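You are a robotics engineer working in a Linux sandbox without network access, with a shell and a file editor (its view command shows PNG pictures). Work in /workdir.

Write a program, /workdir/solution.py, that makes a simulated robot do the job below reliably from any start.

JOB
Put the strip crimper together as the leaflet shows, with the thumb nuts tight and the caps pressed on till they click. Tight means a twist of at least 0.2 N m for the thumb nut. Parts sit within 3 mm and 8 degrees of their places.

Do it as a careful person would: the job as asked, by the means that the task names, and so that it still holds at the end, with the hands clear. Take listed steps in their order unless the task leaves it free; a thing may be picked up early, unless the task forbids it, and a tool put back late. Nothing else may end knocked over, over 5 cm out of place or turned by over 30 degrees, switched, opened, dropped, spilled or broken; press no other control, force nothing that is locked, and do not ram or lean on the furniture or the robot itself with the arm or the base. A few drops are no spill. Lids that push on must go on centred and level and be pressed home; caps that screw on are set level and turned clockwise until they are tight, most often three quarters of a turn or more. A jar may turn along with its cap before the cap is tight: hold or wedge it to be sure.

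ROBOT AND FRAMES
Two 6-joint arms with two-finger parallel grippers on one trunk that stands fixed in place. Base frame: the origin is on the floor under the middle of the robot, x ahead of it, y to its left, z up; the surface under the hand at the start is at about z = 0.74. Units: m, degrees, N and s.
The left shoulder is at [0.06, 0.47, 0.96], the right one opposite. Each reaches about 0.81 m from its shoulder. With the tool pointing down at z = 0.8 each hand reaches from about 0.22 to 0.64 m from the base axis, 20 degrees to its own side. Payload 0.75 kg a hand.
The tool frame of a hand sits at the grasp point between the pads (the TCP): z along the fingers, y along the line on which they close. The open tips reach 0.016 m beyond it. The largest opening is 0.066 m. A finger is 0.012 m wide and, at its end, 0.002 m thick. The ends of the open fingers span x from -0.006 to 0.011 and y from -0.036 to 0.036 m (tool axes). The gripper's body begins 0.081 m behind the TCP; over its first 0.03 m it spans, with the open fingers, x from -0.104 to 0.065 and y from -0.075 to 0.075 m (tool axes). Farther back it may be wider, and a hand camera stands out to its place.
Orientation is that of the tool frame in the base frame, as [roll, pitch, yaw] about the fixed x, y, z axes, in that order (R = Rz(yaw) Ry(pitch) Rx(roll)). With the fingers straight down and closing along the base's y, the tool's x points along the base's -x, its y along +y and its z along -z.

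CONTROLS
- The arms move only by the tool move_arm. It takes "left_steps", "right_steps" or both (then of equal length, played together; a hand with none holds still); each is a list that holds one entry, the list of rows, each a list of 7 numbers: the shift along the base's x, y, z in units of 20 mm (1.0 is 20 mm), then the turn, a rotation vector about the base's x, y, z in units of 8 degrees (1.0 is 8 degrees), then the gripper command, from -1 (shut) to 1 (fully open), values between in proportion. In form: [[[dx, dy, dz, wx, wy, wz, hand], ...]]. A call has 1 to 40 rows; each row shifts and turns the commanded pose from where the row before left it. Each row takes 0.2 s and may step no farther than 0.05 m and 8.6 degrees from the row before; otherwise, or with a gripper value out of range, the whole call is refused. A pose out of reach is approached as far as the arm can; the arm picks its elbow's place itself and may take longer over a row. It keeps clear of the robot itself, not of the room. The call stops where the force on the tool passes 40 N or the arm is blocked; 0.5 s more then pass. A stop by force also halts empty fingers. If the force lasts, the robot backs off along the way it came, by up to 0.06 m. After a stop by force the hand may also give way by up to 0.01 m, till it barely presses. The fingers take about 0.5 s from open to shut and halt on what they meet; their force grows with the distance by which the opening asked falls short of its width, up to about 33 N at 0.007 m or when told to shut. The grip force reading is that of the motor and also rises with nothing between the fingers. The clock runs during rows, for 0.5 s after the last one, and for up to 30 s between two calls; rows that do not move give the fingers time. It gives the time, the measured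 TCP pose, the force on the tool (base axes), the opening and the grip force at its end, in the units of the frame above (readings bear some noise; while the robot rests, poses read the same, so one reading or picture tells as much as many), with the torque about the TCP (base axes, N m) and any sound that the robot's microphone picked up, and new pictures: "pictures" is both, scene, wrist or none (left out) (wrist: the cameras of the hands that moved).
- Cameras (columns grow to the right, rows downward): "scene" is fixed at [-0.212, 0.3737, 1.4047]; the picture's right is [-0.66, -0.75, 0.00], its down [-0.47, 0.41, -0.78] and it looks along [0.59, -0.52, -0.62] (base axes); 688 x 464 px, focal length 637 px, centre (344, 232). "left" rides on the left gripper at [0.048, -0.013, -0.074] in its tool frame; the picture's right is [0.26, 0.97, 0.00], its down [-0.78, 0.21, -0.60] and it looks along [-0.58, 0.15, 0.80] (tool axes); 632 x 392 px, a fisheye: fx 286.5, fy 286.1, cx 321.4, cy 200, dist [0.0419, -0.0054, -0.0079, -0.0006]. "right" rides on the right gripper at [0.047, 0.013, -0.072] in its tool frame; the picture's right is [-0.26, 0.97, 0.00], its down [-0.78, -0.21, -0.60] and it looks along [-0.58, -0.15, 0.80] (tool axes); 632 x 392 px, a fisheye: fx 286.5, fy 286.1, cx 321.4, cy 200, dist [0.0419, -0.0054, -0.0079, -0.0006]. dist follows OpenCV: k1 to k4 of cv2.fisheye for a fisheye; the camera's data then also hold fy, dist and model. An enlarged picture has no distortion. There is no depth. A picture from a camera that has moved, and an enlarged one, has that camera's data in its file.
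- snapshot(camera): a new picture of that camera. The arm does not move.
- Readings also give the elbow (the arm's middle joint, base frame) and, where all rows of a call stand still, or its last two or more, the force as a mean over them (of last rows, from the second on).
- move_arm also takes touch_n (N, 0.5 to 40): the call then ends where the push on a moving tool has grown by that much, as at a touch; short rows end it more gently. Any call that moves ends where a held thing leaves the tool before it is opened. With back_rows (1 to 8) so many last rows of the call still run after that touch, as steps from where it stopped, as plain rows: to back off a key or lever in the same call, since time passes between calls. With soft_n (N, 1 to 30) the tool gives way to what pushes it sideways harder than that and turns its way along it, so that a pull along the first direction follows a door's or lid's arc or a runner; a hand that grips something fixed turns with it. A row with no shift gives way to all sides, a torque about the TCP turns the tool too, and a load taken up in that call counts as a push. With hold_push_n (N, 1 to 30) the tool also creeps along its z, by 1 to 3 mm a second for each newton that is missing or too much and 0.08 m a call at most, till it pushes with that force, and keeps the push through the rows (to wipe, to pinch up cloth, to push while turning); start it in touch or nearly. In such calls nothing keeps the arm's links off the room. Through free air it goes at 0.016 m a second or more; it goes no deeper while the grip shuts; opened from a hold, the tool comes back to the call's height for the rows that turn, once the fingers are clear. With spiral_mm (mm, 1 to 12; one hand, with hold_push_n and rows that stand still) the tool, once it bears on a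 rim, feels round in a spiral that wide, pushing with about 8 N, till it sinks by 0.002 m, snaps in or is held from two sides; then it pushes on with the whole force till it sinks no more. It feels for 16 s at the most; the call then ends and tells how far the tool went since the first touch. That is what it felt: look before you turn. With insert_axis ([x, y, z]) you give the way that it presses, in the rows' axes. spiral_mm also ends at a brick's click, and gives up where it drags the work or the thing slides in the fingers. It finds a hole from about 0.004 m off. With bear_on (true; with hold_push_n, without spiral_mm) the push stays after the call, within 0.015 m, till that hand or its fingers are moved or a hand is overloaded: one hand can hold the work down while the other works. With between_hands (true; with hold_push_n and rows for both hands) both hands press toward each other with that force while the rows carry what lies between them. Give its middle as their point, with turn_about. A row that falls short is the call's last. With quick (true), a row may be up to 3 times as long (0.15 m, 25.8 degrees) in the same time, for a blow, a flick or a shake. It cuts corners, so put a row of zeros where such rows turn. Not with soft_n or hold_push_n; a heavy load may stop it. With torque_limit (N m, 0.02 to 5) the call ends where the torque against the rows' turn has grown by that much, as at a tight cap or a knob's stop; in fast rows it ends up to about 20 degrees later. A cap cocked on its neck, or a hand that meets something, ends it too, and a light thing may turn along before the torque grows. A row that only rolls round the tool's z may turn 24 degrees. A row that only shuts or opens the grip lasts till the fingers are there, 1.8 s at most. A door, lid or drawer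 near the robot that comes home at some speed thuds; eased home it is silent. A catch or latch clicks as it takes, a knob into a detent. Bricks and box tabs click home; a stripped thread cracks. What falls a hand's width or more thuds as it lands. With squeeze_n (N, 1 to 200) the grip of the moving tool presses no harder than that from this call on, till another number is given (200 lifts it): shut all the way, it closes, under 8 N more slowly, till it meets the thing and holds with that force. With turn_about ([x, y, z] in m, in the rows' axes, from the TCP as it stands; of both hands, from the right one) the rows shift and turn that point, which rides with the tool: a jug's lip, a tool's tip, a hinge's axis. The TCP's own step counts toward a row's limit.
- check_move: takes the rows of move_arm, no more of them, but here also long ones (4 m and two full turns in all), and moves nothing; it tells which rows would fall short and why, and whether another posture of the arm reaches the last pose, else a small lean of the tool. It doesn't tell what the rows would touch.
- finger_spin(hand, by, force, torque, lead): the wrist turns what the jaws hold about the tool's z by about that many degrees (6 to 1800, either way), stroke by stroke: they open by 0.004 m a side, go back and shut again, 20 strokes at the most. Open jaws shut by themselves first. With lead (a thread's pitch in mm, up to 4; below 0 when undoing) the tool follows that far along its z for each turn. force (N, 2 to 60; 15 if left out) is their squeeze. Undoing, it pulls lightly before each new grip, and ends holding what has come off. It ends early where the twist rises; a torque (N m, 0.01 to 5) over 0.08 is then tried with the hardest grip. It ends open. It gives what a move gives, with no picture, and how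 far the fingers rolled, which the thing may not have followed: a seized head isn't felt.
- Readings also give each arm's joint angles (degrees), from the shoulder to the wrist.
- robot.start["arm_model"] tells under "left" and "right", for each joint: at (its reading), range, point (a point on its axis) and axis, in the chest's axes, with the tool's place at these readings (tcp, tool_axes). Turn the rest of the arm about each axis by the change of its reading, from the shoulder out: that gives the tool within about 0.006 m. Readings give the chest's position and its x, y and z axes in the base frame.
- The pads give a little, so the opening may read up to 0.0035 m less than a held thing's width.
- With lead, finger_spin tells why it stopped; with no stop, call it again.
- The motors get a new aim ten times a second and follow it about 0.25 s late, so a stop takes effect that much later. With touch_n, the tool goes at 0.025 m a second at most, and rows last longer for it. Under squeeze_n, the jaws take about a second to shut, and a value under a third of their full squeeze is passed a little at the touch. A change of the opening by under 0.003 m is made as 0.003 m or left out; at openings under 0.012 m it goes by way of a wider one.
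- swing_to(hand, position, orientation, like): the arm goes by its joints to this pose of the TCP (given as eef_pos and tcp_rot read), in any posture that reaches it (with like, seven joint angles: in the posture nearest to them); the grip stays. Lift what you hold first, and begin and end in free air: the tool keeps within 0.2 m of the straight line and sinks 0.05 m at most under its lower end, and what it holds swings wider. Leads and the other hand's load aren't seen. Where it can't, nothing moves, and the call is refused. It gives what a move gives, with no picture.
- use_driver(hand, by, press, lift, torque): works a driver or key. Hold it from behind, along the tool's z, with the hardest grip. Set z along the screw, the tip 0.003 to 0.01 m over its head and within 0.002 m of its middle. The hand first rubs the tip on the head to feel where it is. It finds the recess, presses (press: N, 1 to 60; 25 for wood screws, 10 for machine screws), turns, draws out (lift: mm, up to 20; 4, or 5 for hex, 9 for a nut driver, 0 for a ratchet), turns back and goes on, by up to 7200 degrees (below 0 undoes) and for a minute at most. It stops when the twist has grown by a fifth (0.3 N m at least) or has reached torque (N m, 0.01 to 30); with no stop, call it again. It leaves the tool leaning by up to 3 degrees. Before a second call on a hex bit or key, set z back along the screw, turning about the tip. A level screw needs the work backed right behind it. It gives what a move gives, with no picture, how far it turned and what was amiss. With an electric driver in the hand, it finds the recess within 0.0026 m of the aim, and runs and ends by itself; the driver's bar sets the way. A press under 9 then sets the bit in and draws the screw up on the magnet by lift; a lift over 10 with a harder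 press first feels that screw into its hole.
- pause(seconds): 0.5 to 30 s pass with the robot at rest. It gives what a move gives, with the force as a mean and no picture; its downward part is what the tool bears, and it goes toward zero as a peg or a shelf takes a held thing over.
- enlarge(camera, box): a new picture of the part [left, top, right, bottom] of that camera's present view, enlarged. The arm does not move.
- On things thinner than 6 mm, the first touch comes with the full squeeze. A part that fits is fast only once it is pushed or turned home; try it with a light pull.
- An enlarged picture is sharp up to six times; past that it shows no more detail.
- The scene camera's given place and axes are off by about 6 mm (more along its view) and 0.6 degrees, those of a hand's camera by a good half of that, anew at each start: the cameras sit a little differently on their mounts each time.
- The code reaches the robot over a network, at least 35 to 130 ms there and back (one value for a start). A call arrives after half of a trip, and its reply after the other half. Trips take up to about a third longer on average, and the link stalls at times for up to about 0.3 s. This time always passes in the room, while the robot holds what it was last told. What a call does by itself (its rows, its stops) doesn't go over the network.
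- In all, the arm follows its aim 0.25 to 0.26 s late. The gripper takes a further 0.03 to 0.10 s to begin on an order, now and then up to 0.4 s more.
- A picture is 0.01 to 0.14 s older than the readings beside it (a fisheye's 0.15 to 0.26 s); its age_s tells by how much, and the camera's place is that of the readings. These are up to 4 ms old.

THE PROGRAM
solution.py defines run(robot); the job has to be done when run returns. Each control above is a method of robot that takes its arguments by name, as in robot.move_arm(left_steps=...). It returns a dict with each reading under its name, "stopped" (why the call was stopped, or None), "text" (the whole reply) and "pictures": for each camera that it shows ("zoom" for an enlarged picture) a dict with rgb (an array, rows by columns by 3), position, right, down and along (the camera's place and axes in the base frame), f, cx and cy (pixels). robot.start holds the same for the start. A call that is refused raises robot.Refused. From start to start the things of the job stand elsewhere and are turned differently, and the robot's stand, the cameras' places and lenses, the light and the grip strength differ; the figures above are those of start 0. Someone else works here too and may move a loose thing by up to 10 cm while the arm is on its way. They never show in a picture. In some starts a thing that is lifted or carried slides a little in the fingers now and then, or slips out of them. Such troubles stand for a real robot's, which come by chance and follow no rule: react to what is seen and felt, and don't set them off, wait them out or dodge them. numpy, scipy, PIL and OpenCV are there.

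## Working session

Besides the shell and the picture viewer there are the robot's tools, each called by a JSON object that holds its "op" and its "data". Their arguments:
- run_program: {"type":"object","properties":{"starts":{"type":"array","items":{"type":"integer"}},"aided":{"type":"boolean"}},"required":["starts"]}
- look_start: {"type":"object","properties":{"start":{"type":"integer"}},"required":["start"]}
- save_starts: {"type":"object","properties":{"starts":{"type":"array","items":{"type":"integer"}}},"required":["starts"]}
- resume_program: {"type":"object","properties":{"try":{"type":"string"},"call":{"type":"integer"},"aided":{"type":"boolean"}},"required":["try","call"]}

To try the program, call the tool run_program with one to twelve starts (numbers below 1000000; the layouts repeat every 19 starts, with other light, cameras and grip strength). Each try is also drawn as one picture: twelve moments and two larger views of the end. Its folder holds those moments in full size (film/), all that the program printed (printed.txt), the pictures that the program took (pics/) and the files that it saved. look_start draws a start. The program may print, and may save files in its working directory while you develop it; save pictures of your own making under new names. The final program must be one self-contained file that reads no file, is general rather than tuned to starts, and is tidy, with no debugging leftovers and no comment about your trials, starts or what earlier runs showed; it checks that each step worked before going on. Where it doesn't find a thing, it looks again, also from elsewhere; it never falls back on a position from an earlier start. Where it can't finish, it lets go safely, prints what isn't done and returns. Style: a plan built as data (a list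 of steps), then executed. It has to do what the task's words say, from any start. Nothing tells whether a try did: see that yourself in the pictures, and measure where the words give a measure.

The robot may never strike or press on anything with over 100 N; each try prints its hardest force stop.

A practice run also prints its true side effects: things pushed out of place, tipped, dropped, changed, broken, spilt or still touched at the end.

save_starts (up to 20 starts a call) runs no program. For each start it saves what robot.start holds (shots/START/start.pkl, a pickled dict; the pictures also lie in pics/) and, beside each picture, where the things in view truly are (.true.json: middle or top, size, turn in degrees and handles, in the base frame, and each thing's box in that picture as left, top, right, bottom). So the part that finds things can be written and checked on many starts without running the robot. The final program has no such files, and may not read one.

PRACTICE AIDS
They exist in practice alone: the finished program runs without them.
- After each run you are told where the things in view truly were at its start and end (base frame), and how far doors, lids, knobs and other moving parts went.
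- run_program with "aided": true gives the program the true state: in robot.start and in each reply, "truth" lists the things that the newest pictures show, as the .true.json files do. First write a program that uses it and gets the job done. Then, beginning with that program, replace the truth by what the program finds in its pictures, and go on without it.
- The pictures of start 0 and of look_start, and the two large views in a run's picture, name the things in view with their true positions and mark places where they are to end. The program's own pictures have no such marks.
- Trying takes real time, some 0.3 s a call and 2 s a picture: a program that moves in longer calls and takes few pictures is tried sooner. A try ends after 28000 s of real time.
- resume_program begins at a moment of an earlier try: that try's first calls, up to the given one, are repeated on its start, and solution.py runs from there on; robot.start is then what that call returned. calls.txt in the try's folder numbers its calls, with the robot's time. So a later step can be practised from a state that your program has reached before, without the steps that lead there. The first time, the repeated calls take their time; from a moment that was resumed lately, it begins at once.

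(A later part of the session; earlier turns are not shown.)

View /workdir/tmp/m.png

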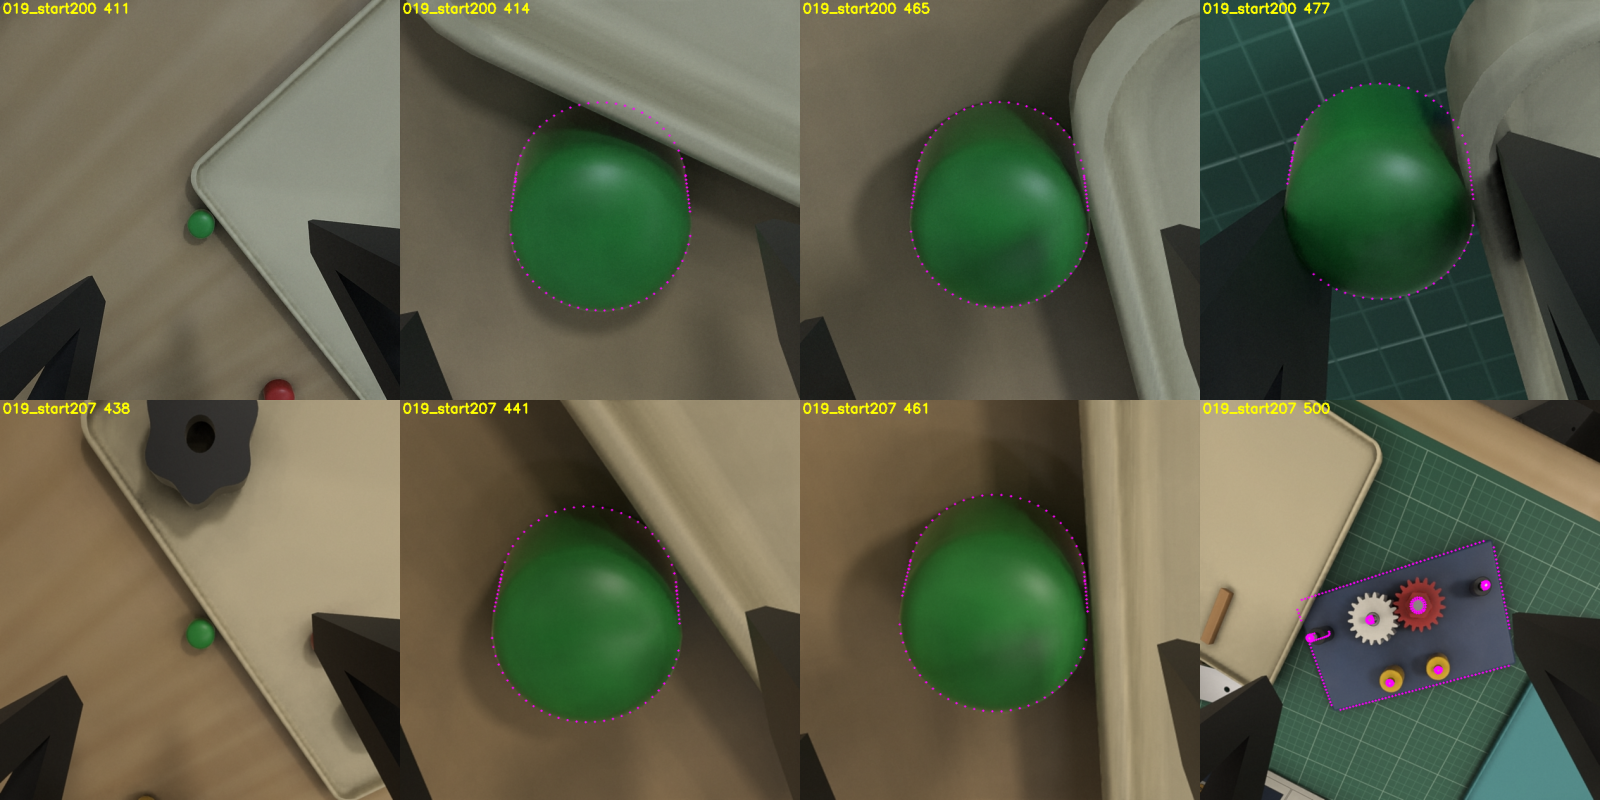

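```bash
cd /workdir; wc -l src/*.py
```

```text
   94 src/1_head.py
  163 src/2_vision.py
  172 src/3_shapes.py
  246 src/4_arm.py
   91 src/5_calib.py
  127 src/6_detect.py
  735 src/7_job.py
 1628 total
```

```bash
cd /workdir; cat src/7_job.py | head -520
```

```text
# ------------------------------------------------------------------------------------------------- the plan

# A step sets a part on a post.  `gates` are the heights above the base at which its foot meets something that it
# has to slide over, `seat` is where its foot ends, and `finish` names what makes it fast.
Step = namedtuple('Step', 'kind post gates seat finish', defaults=('slide_home',))
PLAN = [
    Step(SLEEVE, STUD_A, (.053,), 0),
    Step(SLEEVE, STUD_C, (.053,), 0),
    Step(BUSH, STUD_B, (.053,), 0),
    Step(COLLAR, STUD_B, (.034,), 0),
    Step(COLLAR, SHAFT, (.073,), 0),
    Step(PLAIN, STUD_B, (.034,), .009),
    Step(DRIVING, SHAFT, (.073, .033), .009),
    Step(GUIDE, PIN_A, (.039,), 0),
    Step(GUIDE, PIN_B, (.039,), 0),
    Step(GREEN_CAP, PIN_A, (.039,), .0305, 'press'),
    Step(GREEN_CAP, PIN_B, (.039,), .0305, 'press'),
    Step(BRIDGE, STUD_B._replace(name='studs', x=0), (.056, .053, .044), .034),
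    Step(NUT, STUD_B, (.053,), .041, 'screw'),
    Step(NUT, STUD_A, (.053,), .041, 'screw'),
    Step(NUT, STUD_C, (.053,), .041, 'screw'),
    Step(KNOB, SHAFT, (.061, .056), .044),
    Step(RED_CAP, SHAFT, (.073,), .0645, 'press'),
]

# How each kind is taken: the fingertips' height above its foot, its width between them, and the headings of the
# hand in its frame, as (first, step).
Hold = namedtuple('Hold', 'height width headings', defaults=((0, 10 * DEG),))
HOLDS = {
    SLEEVE: Hold(.013, .016), BUSH: Hold(.013, .012), GUIDE: Hold(.012, .022), COLLAR: Hold(.0025, .026),
    GREEN_CAP: Hold(.0035, .016), RED_CAP: Hold(.003, .022), NUT: Hold(.006, .026),
    PLAIN: Hold(.008, .046, (0, 20 * DEG)), DRIVING: Hold(.008, .046, (0, 20 * DEG)),
    KNOB: Hold(.007, .05, (30 * DEG, 60 * DEG)), BRIDGE: Hold(.0012, .04, (0, 180 * DEG)),
}
ROOM = .011         # by so much the fingers open wider than a part
TABLE = .74
CLEAR = TABLE + .115    # what passes at this height clears everything on the table
REACH = .563        # so far from its shoulder a hand gets with ease at the table from straight above
THREAD = .046       # a nut slides down to this height by itself
STROKE = 158 * DEG  # the wrist rolls so far either way
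TIGHT, TIGHT_ENOUGH = .3, .23   # the twist aimed at, and the least that will do if the fingers slip before; N m


def hand_points(opening):
    """Points on the outside of a hand."""
    points = [(x * (width[0] + width[1] * d), y * (opening / 2 + face[0] + face[1] * d), -d)
              for width, face in ((HALF_WIDTH, INNER_FACE), (OUTER_HALF_WIDTH, OUTER_FACE))
              for d in (0, .006, .012, .02, .03, .045, .06) for x in (-1, 0, 1) for y in (-1, 1)]
    points += [(x, y * (opening / 2 + out), -.05) for x in (-.024, -.008, .008, .024) for y in (-1, 1)
               for out in (.008, .022, .036, .05)]
    points += product((.032, .058), (-.024, 0, .024), (-.075,))
    points += product(np.linspace(-.107, .062, 9), np.linspace(-.075, .075, 7), (-.097,))
    return np.array(points)


def grasp(kind, yaw, lean=0.):
    """The pose of a hand that holds a part, in the part's frame."""
    height = max(HOLDS[kind].height, .002 * (lean > 0) + .006 * np.sin(lean))
    return pose(downward(yaw, lean), EZ * height - radial(yaw) * TIPS[0, 3] * (kind is NUT))


def grasps(part, lean=0.):
    """The poses in the room at which a hand may hold a part."""
    first, step = HOLDS[part.kind].headings
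    level = upright(part.T[:3, 3], heading(part.T))
    return [level @ grasp(part.kind, first + yaw, lean) for yaw in np.arange(0, 2 * np.pi - 1e-3, step)]


def lean_for(reach):
    """How far a hand has to lean to get at a place so far from its shoulder."""
    return np.arcsin(min((reach - REACH) / .18 + .05, .7)) if reach > REACH else 0.


def extent(kind):
    """The radius of a ball round a part's middle that shows it with some margin."""
    return .11 if kind is BRIDGE else 1.5 * max(kind.radius, kind.height / 2) + .005


def scatter(T, axes, distance):
    """Poses that lie round another along two axes."""
    return [shift((a * axes[0] + b * axes[1]) * distance) @ T for a, b in product((-1, 0, 1), repeat=2) if a or b]


def posts_of(kind, T):
    """Upright cylinders (x, y, radius, bottom, top) that stand in for a part."""
    if kind is BRIDGE:
        return [(*apply(T, EX * x)[:2], .021, T[2, 3], T[2, 3] + kind.height) for x in np.linspace(-.076, .076, 11)]
    return [(*T[:2, 3], np.max(r), T[2, 3] + z0, T[2, 3] + z1 + kind.dome) for r, z0, z1 in kind.solids]


class Job:
    def __init__(self, robot):
        self.robot = robot
        self.right, self.left = self.arms = Arm(robot, 'right'), Arm(robot, 'left')
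        self.base = None        # its pose
        self.loose = []         # the parts that lie about
        self.fitted = []        # the parts on the base, with their poses in its frame
        self.held = None        # the part in a hand, with its pose in that hand
        self.fast = False       # whether the present step's part has clicked or is tight
        self.blocked = []       # poses at which something was in the way of the fingers
        self.missed = {}        # where a part of each kind was last missed
        self.busy = self.right  # the arm that is over the table; the other one is parked
        self.xs, self.ys = np.arange(.2, .7, CELL), np.arange(-.85, .5, CELL)
        self.rough = np.full((len(self.xs), len(self.ys)), np.inf)

    # ---- getting to know the arms and the table

    def park(self, arm):
        arm.rise(CLEAR)
        arm.travel(pose(downward(0), [.3, arm.shoulder[1] * .9, TABLE + .21]))

    def use(self, arm):
        if arm is not self.busy:
            self.park(self.busy)
            self.busy = arm
        return arm

    def go_over(self, arm, hand):
        """Takes a hand, and what it holds, over everything else to a pose or to where it is above that."""
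        clear = CLEAR + (max(self.held.T[2, 3], 0) if self.held else 0)
        self.use(arm).rise(clear)
        arm.travel(arm.over(hand, clear))

    def survey(self, x, y, yaw=0.):
        arm = self.right if y < -.03 else self.left
        arm.grip = WIDEST
        self.go_over(arm, arm.view(np.array([x, y, TABLE]), .35, yaw))
        return arm.look()

    def prepare(self):
        mounts = []
        for arm in self.arms:
            arm.anchor()
            arm.grip = .04
            self.park(arm)
            for lean in 0, -20 * DEG, 20 * DEG:
                arm.glide(pose(downward(0, lean), arm.hand()[:3, 3]))
                mount = fit_mount(arm)
                if mount.match > .8:
                    break
            else:
                raise Trouble(f'the {arm.side} camera does not show its fingers')
            mounts.append(mount)
            arm.mount = inv(mount.T)
        self.busy = self.left
        looks = [self.survey(x, y) for x, y in zip(cycle((.37, .46)), np.arange(.37, -.74, -.1))]
        middle = max((blue_slab(look, TABLE) for look in looks), key=lambda slab: slab[2])[0]
        if middle is None:
            raise Trouble('the base is not to be seen')
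        sightings = []
        for arm, distance, yaw, lean in [(self.right, .35, 0, -20), (self.right, .28, -70, -10),
                                         (self.right, .26, 0, 10), (self.right, .24, 70, 0), (self.right, .22, 20, -10),
                                         (self.left, .42, 0, 10), (self.left, .44, -25, 20)]:
            try:
                self.go_over(arm, arm.view(middle, distance, arm.bearing(middle) + yaw * DEG, lean * DEG))
            except Trouble:
                continue
            look = arm.look()
            if any(seen.arm is arm for seen, _ in sightings):
                fit = fit_edges(look.picture, inv(arm.camera()) @ self.base, base_model, arm.covers(arm.opening),
                                [DEG] * 3 + [.006] * 3, .01)
            else:
                fit = fit_base_afresh(look, TABLE)
            log('base', arm.side, round(fit.match, 2), level=2)  #D
            if fit.match > .62:
                sightings.append((look, fit))
                self.base = calibrate(self.arms, mounts, sightings, TABLE)
                middle = self.base[:3, 3]
        if not all(any(look.arm is arm for look, _ in sightings) for arm in self.arms):
            raise Trouble('the base could not be measured')
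        log('calibrated', len(sightings), self.base[:3, 3].round(4), round(heading(self.base) / DEG, 1), *[(a.offsets / DEG).round(1) for a in self.arms])  #D
        self.loose = distinct([part for look in looks for part in self.loose_in(look)])
        self.rough = np.min([roughness(look, TABLE + 2 * SURFACES, self.xs, self.ys) for look in looks], 0)
        log('stock', len(self.loose), *[f'{p.kind.name[:8]} {p.T[0, 3]:.2f},{p.T[1, 3]:.2f} {p.match:.2f};' for p in self.loose])  #D

    def loose_in(self, look):
        return [part for part in spot(look, TABLE) if (abs(apply(inv(self.base), part.middle)[:2]) > BASE_HALF).any()]

    def note(self, look):
        """Puts right what is known of the loose parts; gives those that the look shows."""
        seen, known = self.loose_in(look), []
        camera, covered = inv(look.arm.camera(look.q)), look.arm.covers(look.opening)
        for part in self.loose:
            X = apply(camera @ part.T, circle(part.kind.radius, part.kind.height, 8)[:, 0])
            if (look.picture.shows(look.picture.pixel(X), 10) & ~covered(X)).all():
                part.match *= .6
            if part.match > .25 and not any(new.kind is part.kind and norm(new.middle - part.middle) < .012
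                                            for new in seen):
                known.append(part)
        self.loose = distinct(seen + known)
        return [part for part in seen if part in self.loose]

    # ---- keeping clear

    def obstacles(self, but=None):
        """Upright cylinders (x, y, radius, bottom, top) for what stands on the table."""
        top = self.base[2, 3]
        found = [(*apply(self.base, [x, y, 0])[:2], .014, TABLE, top)
                 for x in np.linspace(-.088, .088, 10) for y in np.linspace(-.048, .048, 6)]
        found += [(*apply(self.base, [post.x, post.y, 0])[:2], post.radius, top, top + post.height) for post in POSTS]
        for part in self.fitted:
            found += posts_of(part.kind, self.base @ part.T)
        for part in self.loose:
            found += posts_of(part.kind, part.T) if part is not but else []
        return np.array(found)

    def crowding(self, hand, opening, obstacles):
        """How near a hand that comes down to this pose gets to things, or to the leaflet behind them."""
        X = apply(hand, hand_points(opening))
        gap = np.maximum(norm(X[:, None, :2] - obstacles[:, :2]) - obstacles[:, 2], X[:, 2:] - obstacles[:, 4] + MM)
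        beyond = X[:, 0] - .4 * (X[:, 2] - TABLE) - (obstacles[:, 0].max() + .03)
        return (np.clip(1 - gap.min(0) / .008, 0, 3) ** 2).sum() * 3 + max(beyond.max(), 0) / .01

    def easiest(self, arm, hands, cost):
        """Of some poses of a hand, the one within reach that costs least."""
        best, least = None, np.inf
        for rank, hand in sorted(((cost(hand), hand) for hand in hands), key=lambda pair: pair[0]):
            q = arm.solve(hand) if rank < least else None
            if q is not None and rank + .3 * q[5] ** 2 + .3 * abs(q[5] - arm.q[5]) < least:
                best, least = hand, rank + .3 * q[5] ** 2 + .3 * abs(q[5] - arm.q[5])
        return best

    # ---- finding a part

    def arm_for(self, part):
        right, left = (arm.reach(part.middle) for arm in self.arms)
        return self.right if right < max(left, .62) else self.left

    def choose(self, kind):
        """The loose part of a kind that is nearest to the right hand."""
        wanted = sum(step.kind is kind for step in PLAN) - sum(part.kind is kind for part in self.fitted)
        parts = sorted((part for part in self.loose if part.kind is kind and part.match > .5),
                       key=lambda part: -part.match)[:wanted]
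        return min(parts, key=lambda part: self.right.reach(part.middle) + .3 * (part.match < .6), default=None)

    def search(self, kind):
        """Goes over the table again, seeing it from other sides, till a part of a kind shows."""
        for x, yaw in (.42, 0), (.32, -50), (.5, 40):
            for y in sorted(np.arange(.45, -.8, -.13), key=lambda y: abs(y - self.missed.get(kind, EX)[1])):
                try:
                    self.note(self.survey(x, y, yaw * DEG * np.sign(y + .03)))
                except Trouble:
                    continue
                if self.choose(kind):
                    return self.choose(kind)
        raise Trouble(f'no {kind.name} is to be seen')

    def find(self, kind):
        """A part of a kind, with a fresh look at it by the hand that is to take it."""
        for attempt in range(8):
            part = self.choose(kind) or self.search(kind)
            arm = self.arm_for(part)
            arm.grip = WIDEST
            self.go_over(arm, arm.view(part.middle, .28 if kind is BRIDGE or attempt % 2 else .2, lean=-12 * DEG))
            look = arm.look()
            for seen in self.note(look):
                if seen.kind is kind and norm(seen.middle - part.middle) < .025:
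                    return seen, look
            log('gone', kind.name, part.middle.round(3))  #D
            part.match, self.missed[kind] = min(part.match, .5), part.middle
        raise Trouble(f'no {kind.name} stays in sight')

    # ---- taking a part

    def choose_grasp(self, part, look, lean):
        arm, kind, hold = look.arm, part.kind, HOLDS[part.kind]
        xs, ys = (c + np.arange(-.05, .05, CELL) for c in part.T[:2, 3])
        rough = roughness(look, part.T[2, 3] + 2 * MM, xs, ys)
        grid = np.stack(np.broadcast_arrays(xs[:, None], ys[None], part.T[2, 3] + 2 * MM), -1).reshape(-1, 3)
        wider = [(x, y, r + 2.5 * MM, z0 - 4 * MM, z1) for x, y, r, z0, z1 in posts_of(kind, part.T)]
        shown = ~behind_cylinders(grid, arm.camera(look.q)[:3, 3], wider) & np.isfinite(rough.ravel())
        obstacles, rough, grid = self.obstacles(but=part), rough.ravel()[shown], grid[shown]

        def cost(hand):
            x, y, _ = abs((grid - hand[:3, 3]) @ rot(EZ * heading(hand))).T
            under = (x < .009) & (abs(y - hold.width / 2 - .005) < .006)
            rims = np.sqrt((rough[under].clip(0, .1) ** 2).mean()) / .02 if under.any() and hold.height < .011 else 0
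            tried = sum(norm((hand - other)[:3, 3]) < .015 and abs(hand[:3, 1] @ other[:3, 1]) > .92
                        for other in self.blocked)
            return self.crowding(hand, hold.width + ROOM, obstacles) + 2 * rims + 4 * tried

        hands = grasps(part, lean)
        if kind is BRIDGE:
            seat = self.base @ shift([0, SHAFT.y, .06]) @ inv(part.T)
            hands = [hand for hand in hands if arm.solve(seat @ hand) is not None] or hands
        hand = self.easiest(arm, hands, cost)
        if hand is None:
            raise Trouble(f'no way to take the {kind.name}')
        log('grasp', kind.name, arm.side, 'yaw', round(wrap(heading(hand) + np.pi) / DEG), 'lean', round(lean / DEG), 'cost', round(cost(hand), 1))  #D
        return hand

    def take(self, arm, part, hand):
        """Brings a hand down round a part, with a last look at it from close above, and grips it."""
        kind, hold = part.kind, HOLDS[part.kind]
        top = kind.height - hold.height
        arm.grip = min(hold.width + ROOM, WIDEST)
        self.go_over(arm, shift(EZ * (top + .016)) @ hand)
        arm.glide(shift(EZ * (top + .016)) @ hand, .02)
        fit = fit_part(arm.look(part.middle, extent(kind)), kind, part.T,
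                       [.4 * DEG, .4 * DEG, 3 * DEG, .002, .002, .002], .003, scatter(part.T, (EX, EY), .003))
        log('close', round(fit.match, 2), ((fit.T - part.T)[:3, 3] / MM).round(1))  #D
        if fit.match < .55:
            raise Trouble(f'the {kind.name} is not where it was')
        before, after = (upright(T[:3, 3], heading(T) * bool(kind.period)) for T in (part.T, fit.T))
        part.T, hand = fit.T, after @ inv(before) @ hand
        arm.place(shift(EZ * (top + .003)) @ hand, (0, 0, 0), 1.2 * MM)
        arm.glide(hand, .006, free=False)
        self.shut_on(part, hand)

    def shut_on(self, part, hand):
        """Puts the open fingers right round a part and shuts them."""
        arm = self.busy
        for attempt in range(6):
            error = apply(inv(hand), arm.hand()[:3, 3])
            log('down', (error / MM).round(1), level=2)  #D
            stuck = error[2] < -2.5 * MM
            if norm(error[:2]) < .9 * MM and abs(error[2]) < .7 * MM or attempt == (2 if stuck else 5):
                break
            arm.nudge(hand, (0, 0, 0), free=not stuck)
        if (abs(error) > [2.5 * MM, 3.5 * MM, 2.2 * MM]).any():
            self.blocked.append(hand)
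            raise Trouble(f'something is in the way of the fingers at the {part.kind.name}')
        arm.rest(4, grip=0)
        log('shut', (error / MM).round(1), 'opening', arm.opening, arm.reply[arm.side + '_grasp_force'])  #D
        self.held = Part(part.kind, inv(arm.hand()) @ part.T)
        self.held.T[1, 3] = 0
        if not self.holds():
            self.let_go()
            raise Trouble(f'the fingers missed the {part.kind.name}')

    def pick(self, part, look, lean=0.):
        self.take(look.arm, part, self.choose_grasp(part, look, lean))
        self.loose.remove(part)
        look.arm.glide(shift(EZ * .02) @ look.arm.hand(), .008)

    def holds(self):
        return self.held is not None and abs(self.busy.opening + .0015 - HOLDS[self.held.kind].width) < .004

    def measure_held(self):
        """Finds how the part lies in the fingers; it may have slid or turned there."""
        arm, kind = self.busy, self.held.kind
        if not self.holds():
            raise Trouble(f'the {kind.name} has slipped out of the fingers')
        hand, spread = arm.hand(), [3 * DEG] * 3 + [.002] * 3
        T = hand @ self.held.T
        middle = apply(T, EZ * kind.height / 2)
        fit = fit_part(arm.look(middle, extent(kind)), kind, T, spread, .002, scatter(T, hand[:3, [0, 2]].T, .0025))
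        if fit.match < .7:
            log('held?', round(fit.match, 2))  #D
            starts = [hand @ shift([x, 0, z]) @ turn(EY * tilt * DEG) @ self.held.T
                      for x in (-.003, 0, .003) for z in np.arange(-.003, .016, .003) for tilt in (-16, -8, 0, 8, 16)]
            again = fit_part(arm.look(middle, extent(kind) + .012), kind, T, spread, .0025, starts)
            fit = again if again.match > fit.match + .05 else fit
        log('held', round(fit.match, 2), fit.count, 'moved', (untwist(inv(T) @ fit.T) / ([DEG] * 3 + [MM] * 3)).round(1), 'at', ((inv(arm.hand()) @ fit.T)[:3, 3] / MM).round(2), 'axis', ((inv(arm.hand()) @ fit.T)[:2, 2] / DEG).round(1))  #D
        if fit.match < .5:
            raise Trouble(f'the {kind.name} does not lie in the fingers as it should')
        self.held.T = inv(hand) @ fit.T

    def let_go(self, room=ROOM):
        self.busy.rest()
        self.busy.rest(3, grip=HOLDS[self.held.kind].width + room)
        self.held = None

    # ---- bringing a part within the right hand's reach

    def free_spot(self, arm, part):
        """A flat, free place that `arm` gets at and where the right hand can take the part from straight above."""
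        size = 2 * int((part.kind.radius + .012) / CELL) + 1
        rough = cv2.dilate(np.float32(self.rough.clip(0, 1)), cv2.getStructuringElement(cv2.MORPH_ELLIPSE, (size, size)))
        grid = np.stack(np.broadcast_arrays(self.xs[::5, None], self.ys[None, ::5], TABLE), -1).reshape(-1, 3)
        obstacles = self.obstacles(but=part)
        room = np.min([norm(grid[:, :2] - [x, y]) - r - .5 * (top - TABLE) for x, y, r, _, top in obstacles], 0)
        cost = (rough[::5, ::5].ravel() / .02).clip(.6) ** 2 + np.clip((part.kind.radius + .03 - room) / .008, 0, None) ** 2
        cost += 1e3 * (self.right.reach(grid) > REACH - .015) + 2 * norm(grid - part.middle)
        cost += np.clip((arm.reach(grid) - max(REACH - .015, arm.reach(part.middle))) / .04, 0, None) ** 2
        log('spot', grid[cost.argmin()].round(3), round(cost.min(), 1))  #D
        return grid[cost.argmin()]

    def set_down(self, point):
        arm, kind, obstacles = self.busy, self.held.kind, self.obstacles()
        hands = [upright(point, yaw) @ inv(self.held.T) for yaw in np.arange(0, 360, 10) * DEG]
        hand = self.easiest(arm, hands, lambda hand: self.crowding(hand, HOLDS[kind].width + ROOM, obstacles))
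        if hand is None:
            raise Trouble(f'no way to set the {kind.name} down')
        self.go_over(arm, hand)
        self.measure_held()
        hand = upright(point, heading(arm.hand() @ self.held.T)) @ inv(self.held.T)
        arm.glide(shift(EZ * .012) @ hand, .02)
        arm.glide(shift(-EZ * 2 * MM) @ hand, .003, free=False)
        T = arm.hand() @ self.held.T
        log('set down', ((T[:3, 3] - point) / MM).round(1), arm.force)  #D
        self.loose.append(Part(kind, upright(T[:3, 3], heading(T))))
        self.let_go()

    def fetch(self, kind):
        """Gets a part of a kind into the right hand."""
        for _ in range(3):
            part, look = self.find(kind)
            arm = look.arm
            if arm is self.right and arm.reach(part.middle) < REACH:
                return self.pick(part, look)
            point = self.free_spot(arm, part)
            self.pick(part, look, lean_for(max(arm.reach(part.middle), arm.reach(point))))
            self.set_down(point)
        raise Trouble(f'the {kind.name} stays out of reach')

    # ---- setting a part on the base

    def fit_base(self, look, base, spread, reach):
        """Fits the base near a pose, past the fingers and whatever else hides it."""
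        camera, fingers = self.right.camera(), self.right.covers(look.opening)
        parts = [(part.kind, base @ part.T) for part in self.fitted]
        parts += [(self.held.kind, self.right.hand() @ self.held.T)] if self.held else []
        bodies = [(x, y, r + MM, z0 - MM, z1 + .5 * MM) for kind, T in parts for x, y, r, z0, z1 in posts_of(kind, T)]

        def covered(X):
            return fingers(X) | behind_cylinders(apply(camera, X), camera[:3, 3], bodies)
        fit = fit_edges(look.picture, inv(camera) @ base, base_model, covered, spread, reach)
        log('base', round(fit.match, 2), fit.count, (untwist(inv(self.base) @ camera @ fit.T) / ([DEG] * 3 + [MM] * 3)).round(2), 'sd', (np.sqrt(np.diag(np.linalg.inv(fit.info)))[3:] / MM).round(2))  #D
        return fit._replace(T=camera @ fit.T)

    def measure_base(self):
        look = self.right.look(apply(self.right.camera(), [0, 0, .1]), 1)
        fit = self.fit_base(look, self.base, [.15 * DEG, .15 * DEG, DEG, .003, .003, .001], .004)
        if fit.match < .6:
            raise Trouble('the base is not where it was')
        self.base = fit.T

    def find_base(self):
        """Finds the base from high up, also if it has been moved."""
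        arm, middle = self.right, self.base[:3, 3]
        for yaw in 0, 50, -50:
            self.go_over(arm, arm.view(middle, .36, arm.bearing(middle) + yaw * DEG))
            look, starts = arm.look(), [self.base]
            patch, along, _ = blue_slab(look, TABLE)
            if patch is not None:
                middle = np.r_[patch[:2], self.base[2, 3]]
                starts.append(upright(middle, heading(self.base) + wrap(along - heading(self.base), np.pi)))
            fit = max((self.fit_base(look, start, [.15 * DEG, .15 * DEG, 6 * DEG, .02, .02, .002], reach)
                       for start in starts for reach in (.005, .02)), key=lambda fit: fit.match)
            if fit.match > .65:
                self.base = fit.T
                return
        raise Trouble('the base is not to be seen')

    def draw_near(self):
        """Draws the base toward the robot by its shaft, if the right hand cannot get at all its posts from above."""
        arm = self.right
        height = max([.03] + [part.T[2, 3] + part.kind.height + .004 for part in self.fitted
                              if part.kind in (DRIVING, KNOB)])
        for _ in range(3):
            far = max(apply(self.base, [[post.x, post.y, 0] for post in POSTS]), key=arm.reach)
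            log('far', round(arm.reach(far), 3))  #D
            if arm.reach(far) < REACH + .016:
                return
            shaft, obstacles = apply(self.base, [SHAFT.x, SHAFT.y, height]), self.obstacles()
            hands = [pose(downward(yaw, lean_for(arm.reach(shaft))), shaft) for yaw in np.arange(0, 360, 10) * DEG]
            hand = self.easiest(arm, hands, lambda hand: self.crowding(hand, 2 * SHAFT.radius + ROOM, obstacles))
            if hand is None:
                break
            arm.grip = WIDEST
            self.go_over(arm, hand)
            self.measure_base()
            hand[:3, 3] = apply(self.base, [SHAFT.x, SHAFT.y, height])
            arm.grip = 2 * SHAFT.radius + ROOM
            arm.place(shift(EZ * (SHAFT.height + .004 - height)) @ hand, (0, 0, 0), 1.2 * MM)
            arm.glide(hand, .006, free=False)
            arm.rest(4, grip=0)
            if abs(arm.opening - 2 * SHAFT.radius) < .004:
                arm.haul(-EX * (arm.reach(far) - REACH - .008) / np.cos(arm.bearing(far)))
            self.base = shift((arm.hand() - hand)[:3, 3] * [1, 1, 0]) @ self.base
            arm.rest()
            arm.rest(3, grip=2 * SHAFT.radius + ROOM)
            arm.rise(CLEAR)
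            arm.grip = WIDEST
            self.find_base()
        raise Trouble('the base stays out of reach')

    def turns_for(self, step):
        """The headings, in the base's frame, at which a part may be set on."""
        if step.kind is BRIDGE:
            return [0.]
        mate = {DRIVING: PLAIN, KNOB: DRIVING}.get(step.kind)
        if mate is None:
            return np.arange(0, 360, 10) * DEG
        phase = next(heading(part.T) for part in self.fitted if part.kind is mate)
        return phase + np.arange(0, 360, 60) * DEG if mate is DRIVING else -phase + np.arange(10, 360, 20) * DEG

    def hand_at(self, step, height, yaw):
        """The pose of the hand at which its part is on the step's post, with its foot at a height."""
        return self.base @ upright([step.post.x, step.post.y, height], yaw) @ inv(self.held.T)

    def foot(self, step):
        """Where the foot of the held part is, from the foot of its post."""
        return (inv(self.base) @ self.right.hand() @ self.held.T)[:3, 3] - [step.post.x, step.post.y, 0]

    def bring_over(self, step):
        """Takes the held part to just above its post; gives its heading in the base's frame."""
        arm, obstacles = self.right, self.obstacles()

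        def cost(hand):
            camera = apply(inv(self.base) @ hand, arm.mount[:3, 3])
            return self.crowding(hand, HOLDS[step.kind].width + ROOM, obstacles) + norm(camera[:2] / BASE_HALF) ** 2

        hand = self.easiest(arm, [self.hand_at(step, step.seat, yaw) for yaw in self.turns_for(step)], cost)
        if hand is None:
            raise Trouble(f'the {step.post.name} is out of reach')
        yaw = heading(inv(self.base) @ hand @ self.held.T)
        self.go_over(arm, hand)
        self.measure_held()
        self.measure_base()
        arm.glide(self.hand_at(step, (SHAFT if step.kind is BRIDGE else step.post).height + .005, yaw))
        return yaw

    def pass_gate(self, step, gate, yaw):
        """Gets the held part's foot over the end of a post: aims, dips, and tries again if it stands on top.

        Later tries turn it a little, in case teeth or flats are in the way.  Gives the heading that worked.
        """
        arm = self.right
```

```bash
cd /workdir; sed -n 520,740p src/7_job.py
```

```text
        arm = self.right
        for yaw in yaw + np.radians([0, 0, 0, 4, -4, 9, -9, 18, -18, 30]) * (step.kind is not BRIDGE):
            self.measure_held()
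            self.measure_base()
            focus = self.held.T[:3, 3]
            arm.place(self.hand_at(step, gate + 1.5 * MM, yaw), focus, .5 * MM)
            before = self.foot(step)  #D
            arm.nudge(self.hand_at(step, gate - 2.5 * MM, yaw), focus, rows=2, free=False)
            dipped = self.foot(step)  #D
            for force in 2.5, 5:
                if self.foot(step)[2] > gate - 3 * MM and norm(self.foot(step)[:2]) < 1.8 * MM:
                    arm.push(self.hand_at(step, min(self.foot(step)[2], gate), yaw), force, 2)
            log('gate', gate, 'from', ((before - EZ * gate) / MM).round(1), 'dip', ((dipped - EZ * gate) / MM).round(1), 'to', ((self.foot(step) - EZ * gate) / MM).round(1), arm.force)  #D
            if self.foot(step)[2] < gate - 2.8 * MM:
                return yaw
            arm.glide(self.hand_at(step, gate + .004, yaw))
        raise Trouble(f'the {step.kind.name} does not go on the {step.post.name}')

    def slide_home(self, step, yaw):
        self.right.glide(self.hand_at(step, step.seat - MM, yaw), .005, free=False)
        for force in 3, 6:
            if self.foot(step)[2] > step.seat + 1.5 * MM:
                self.right.push(self.hand_at(step, self.foot(step)[2], yaw), force)
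        log('seat', ((self.foot(step) - EZ * step.seat) / MM).round(2), self.right.force)  #D
        if self.foot(step)[2] > step.seat + .0025:
            self.measure_held()
            if self.foot(step)[2] > step.seat + .0025:
                raise Trouble(f'the {step.kind.name} sticks on the {step.post.name}')
        self.let_go()

    def press(self, step, yaw):
        """Presses a cap on, harder and harder, till it clicks."""
        arm = self.right
        for force in 5, 8, 11, 14, 18, 22, 26:
            arm.push(self.hand_at(step, max(self.foot(step)[2], step.seat), yaw), force)
            log('press', force, (self.foot(step) / MM).round(2), arm.force, arm.heard)  #D
            if self.is_fast(step):
                return self.let_go()
        raise Trouble(f'the {step.kind.name} does not click')

    def screw(self, step, yaw):
        """Sets a nut on its thread and runs it down stroke by stroke, then tightens it."""
        arm, stiff, twists = self.right, False, []
        if self.foot(step)[2] > THREAD - MM:
            arm.glide(self.hand_at(step, THREAD, yaw), .005, free=False)
            arm.push(self.hand_at(step, self.foot(step)[2], yaw), 3)
            self.measure_held()
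        for _ in range(16):
            if stiff:
                twists.append(self.tighten())
                self.fast = max(twists) > (TIGHT_ENOUGH if len(twists) > 2 else TIGHT - .03)
                stiff = twists[-1] > .12
            else:
                stiff = self.stroke()
            nut = arm.hand() @ self.held.T
            log('stroke', stiff, (self.foot(step) / MM).round(1), arm.force, np.round(twists, 2), arm.heard)  #D
            self.let_go(.008)
            if self.fast:
                return
            arm.roll(-STROKE)
            self.grip_nut(upright(nut[:3, 3], heading(nut)))
        raise Trouble(f'the {step.kind.name} does not get tight')

    def stroke(self):
        """Turns the nut clockwise as far as the wrist goes; tells whether it has begun to bear."""
        try:
            self.right.roll(STROKE, torque_limit=.15)
        except Trouble:
            if 'torque' not in self.right.reply['stopped']:
                raise
            self.right.anchor()
            return True
        return self.right.twist > .2

    def grip_nut(self, T):
        arm = self.right
        fit = fit_part(arm.look(apply(T, EZ * NUT.height / 2), extent(NUT)), NUT, T,
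                       [2 * DEG, 2 * DEG, 5 * DEG, .002, .002, .002], .002, scatter(T, (EX, EY), .002), NUT.period / 2)
        if fit.match < .6:
            raise Trouble(f'the {NUT.name} is not where it was')
        self.shut_on(Part(NUT, fit.T), shift(fit.T[:3, 3]) @ grasp(NUT, heading(arm.hand()) + np.pi))

    def tighten(self):
        """Turns the nut degree by degree till it is tight or the fingers have slipped; gives the twist that it took."""
        arm, start, twists = self.right, self.right.q[5], [0, 0]
        for k in range(15):
            arm.roll(start + (2 + 1.2 * k) * DEG)
            twists.append(arm.twist)
            if np.mean(twists[-3:]) > TIGHT:
                break
        log('twists', twists[2:])  #D
        return np.convolve(twists, [1 / 3] * 3).max()

    # ---- checking a step, and going on after trouble

    def is_fast(self, step):
        clicked = 'snap' in self.right.heard or 'click' in self.right.heard
        return {'slide_home': True, 'press': clicked, 'screw': self.fast}[step.finish]

    def on_post(self, step, yaw):
        """The step's part as it is seen on its post, at whatever height, or None."""
        kind = step.kind
        T = self.base @ upright([step.post.x, step.post.y, step.seat], yaw)
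        for lifts in [0], np.arange(.002, step.gates[0] - step.seat + .004, .004):
            look = self.right.look(apply(T, EZ * (kind.height + lifts[-1]) / 2), extent(kind) + lifts[-1] / 2)
            first, *others = (shift(EZ * lift) @ T for lift in lifts)
            fit = fit_part(look, kind, first, [DEG, DEG, 5 * DEG, .001, .001, .002], .002, others,
                           kind.period / 2 * (kind is not BRIDGE))
            log('check', round(fit.match, 2), (untwist(inv(T) @ fit.T) / ([DEG] * 3 + [MM] * 3)).round(1))  #D
            if fit.match > .6 and norm((fit.T - T)[:2, 3]) < .004:
                return Part(kind, fit.T)
        return None

    def accept(self, step, part):
        """Takes note of a part if it is fast and in its place."""
        T = inv(self.base) @ part.T
        if self.is_fast(step) and T[2, 3] < step.seat + .0025 and T[2, 2] > np.cos(5 * DEG):
            self.fitted.append(Part(step.kind, T))
            return True
        return False

    def finish(self, step, yaw):
        getattr(self, step.finish)(step, yaw)
        self.right.rise(self.base[2, 3] + SHAFT.height + .012)
        self.right.rest(2, grip=WIDEST)
        part = self.on_post(step, yaw)
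        if not (part and self.accept(step, part)):
            raise Trouble(f'the {step.kind.name} is not in its place')

    def attempt(self, step):
        if self.held is None:
            self.draw_near()
            self.fetch(step.kind)
        yaw = self.bring_over(step)
        checkpoint(self, 'hover')  #D
        for gate in step.gates:
            yaw = self.pass_gate(step, gate, yaw)
        self.finish(step, yaw)

    def free_hand(self, step):
        """Gets the hand clear and empty after some trouble; what is on its post stays there."""
        arm = self.busy
        arm.anchor()
        if self.held and not self.holds():
            self.loose.append(Part(self.held.kind, upright([*arm.hand()[:2, 3], TABLE + SURFACES]), .55))
            self.held = None
        if self.held and arm is self.right:
            foot = self.foot(step)
            if norm(foot[:2]) < .005 and foot[2] < step.gates[0] - .003:
                self.let_go()
        arm.rise(CLEAR)
        arm.grip = 0 if self.held else WIDEST
        if arm is self.right:
            self.find_base()
        if self.held:
            self.set_down(self.free_spot(arm, Part(self.held.kind, arm.hand() @ self.held.T)))

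    def go_on(self, step):
        """Goes on with a step that went wrong, from wherever its part has got to."""
        arm, point = self.right, apply(self.base, [step.post.x, step.post.y, step.seat])
        if self.busy is arm:
            arm.grip = WIDEST
            self.go_over(arm, arm.view(point, .2, lean=-12 * DEG))
            self.measure_base()
            part = self.on_post(step, 0)
            if part and self.accept(step, part):
                return None
            if part:
                obstacles = self.obstacles()
                hand = self.easiest(arm, grasps(part), lambda hand: self.crowding(hand, HOLDS[part.kind].width + ROOM, obstacles))
                if hand is None:
                    raise Trouble(f'no way to take the {part.kind.name}')
                self.take(arm, part, hand)
                if step.finish != 'slide_home' and self.foot(step)[2] < step.gates[0] - .003:
                    return self.finish(step, heading(inv(self.base) @ part.T))
        return self.attempt(step)

    def carry_out(self, step):
        self.fast, self.right.heard, failed = False, '', None
        for _ in range(8):
            try:
                if failed is None:
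                    return self.attempt(step)
                self.free_hand(step)
                return self.go_on(step)
            except (Trouble, self.robot.Refused) as trouble:
                log('TROUBLE', trouble)  #D
                failed = trouble
        raise Trouble(failed)

    def leave(self, step):
        """Sets down what is still held and takes the hands clear."""
        try:
            if self.held:
                self.free_hand(step)
        except (Trouble, self.robot.Refused) as trouble:
            print(f'A part could not be set down: {trouble}.')
        try:
            self.busy.anchor()
            self.park(self.busy)
        except (Trouble, self.robot.Refused) as trouble:
            print(f'The hand could not be taken clear: {trouble}.')


def run(robot):
    job, steps = Job(robot), list(PLAN)
    try:
        job.prepare()
        while steps:
            checkpoint(job, len(PLAN) - len(steps))  #D
            job.carry_out(steps[0])
            steps.pop(0)
        print('The strip crimper is assembled.')
    except (Trouble, robot.Refused) as trouble:
        print(f'Stopped: {trouble}. Not done: {", ".join(step.kind.name for step in steps)}.')
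    job.leave(steps[0] if steps else None)
```

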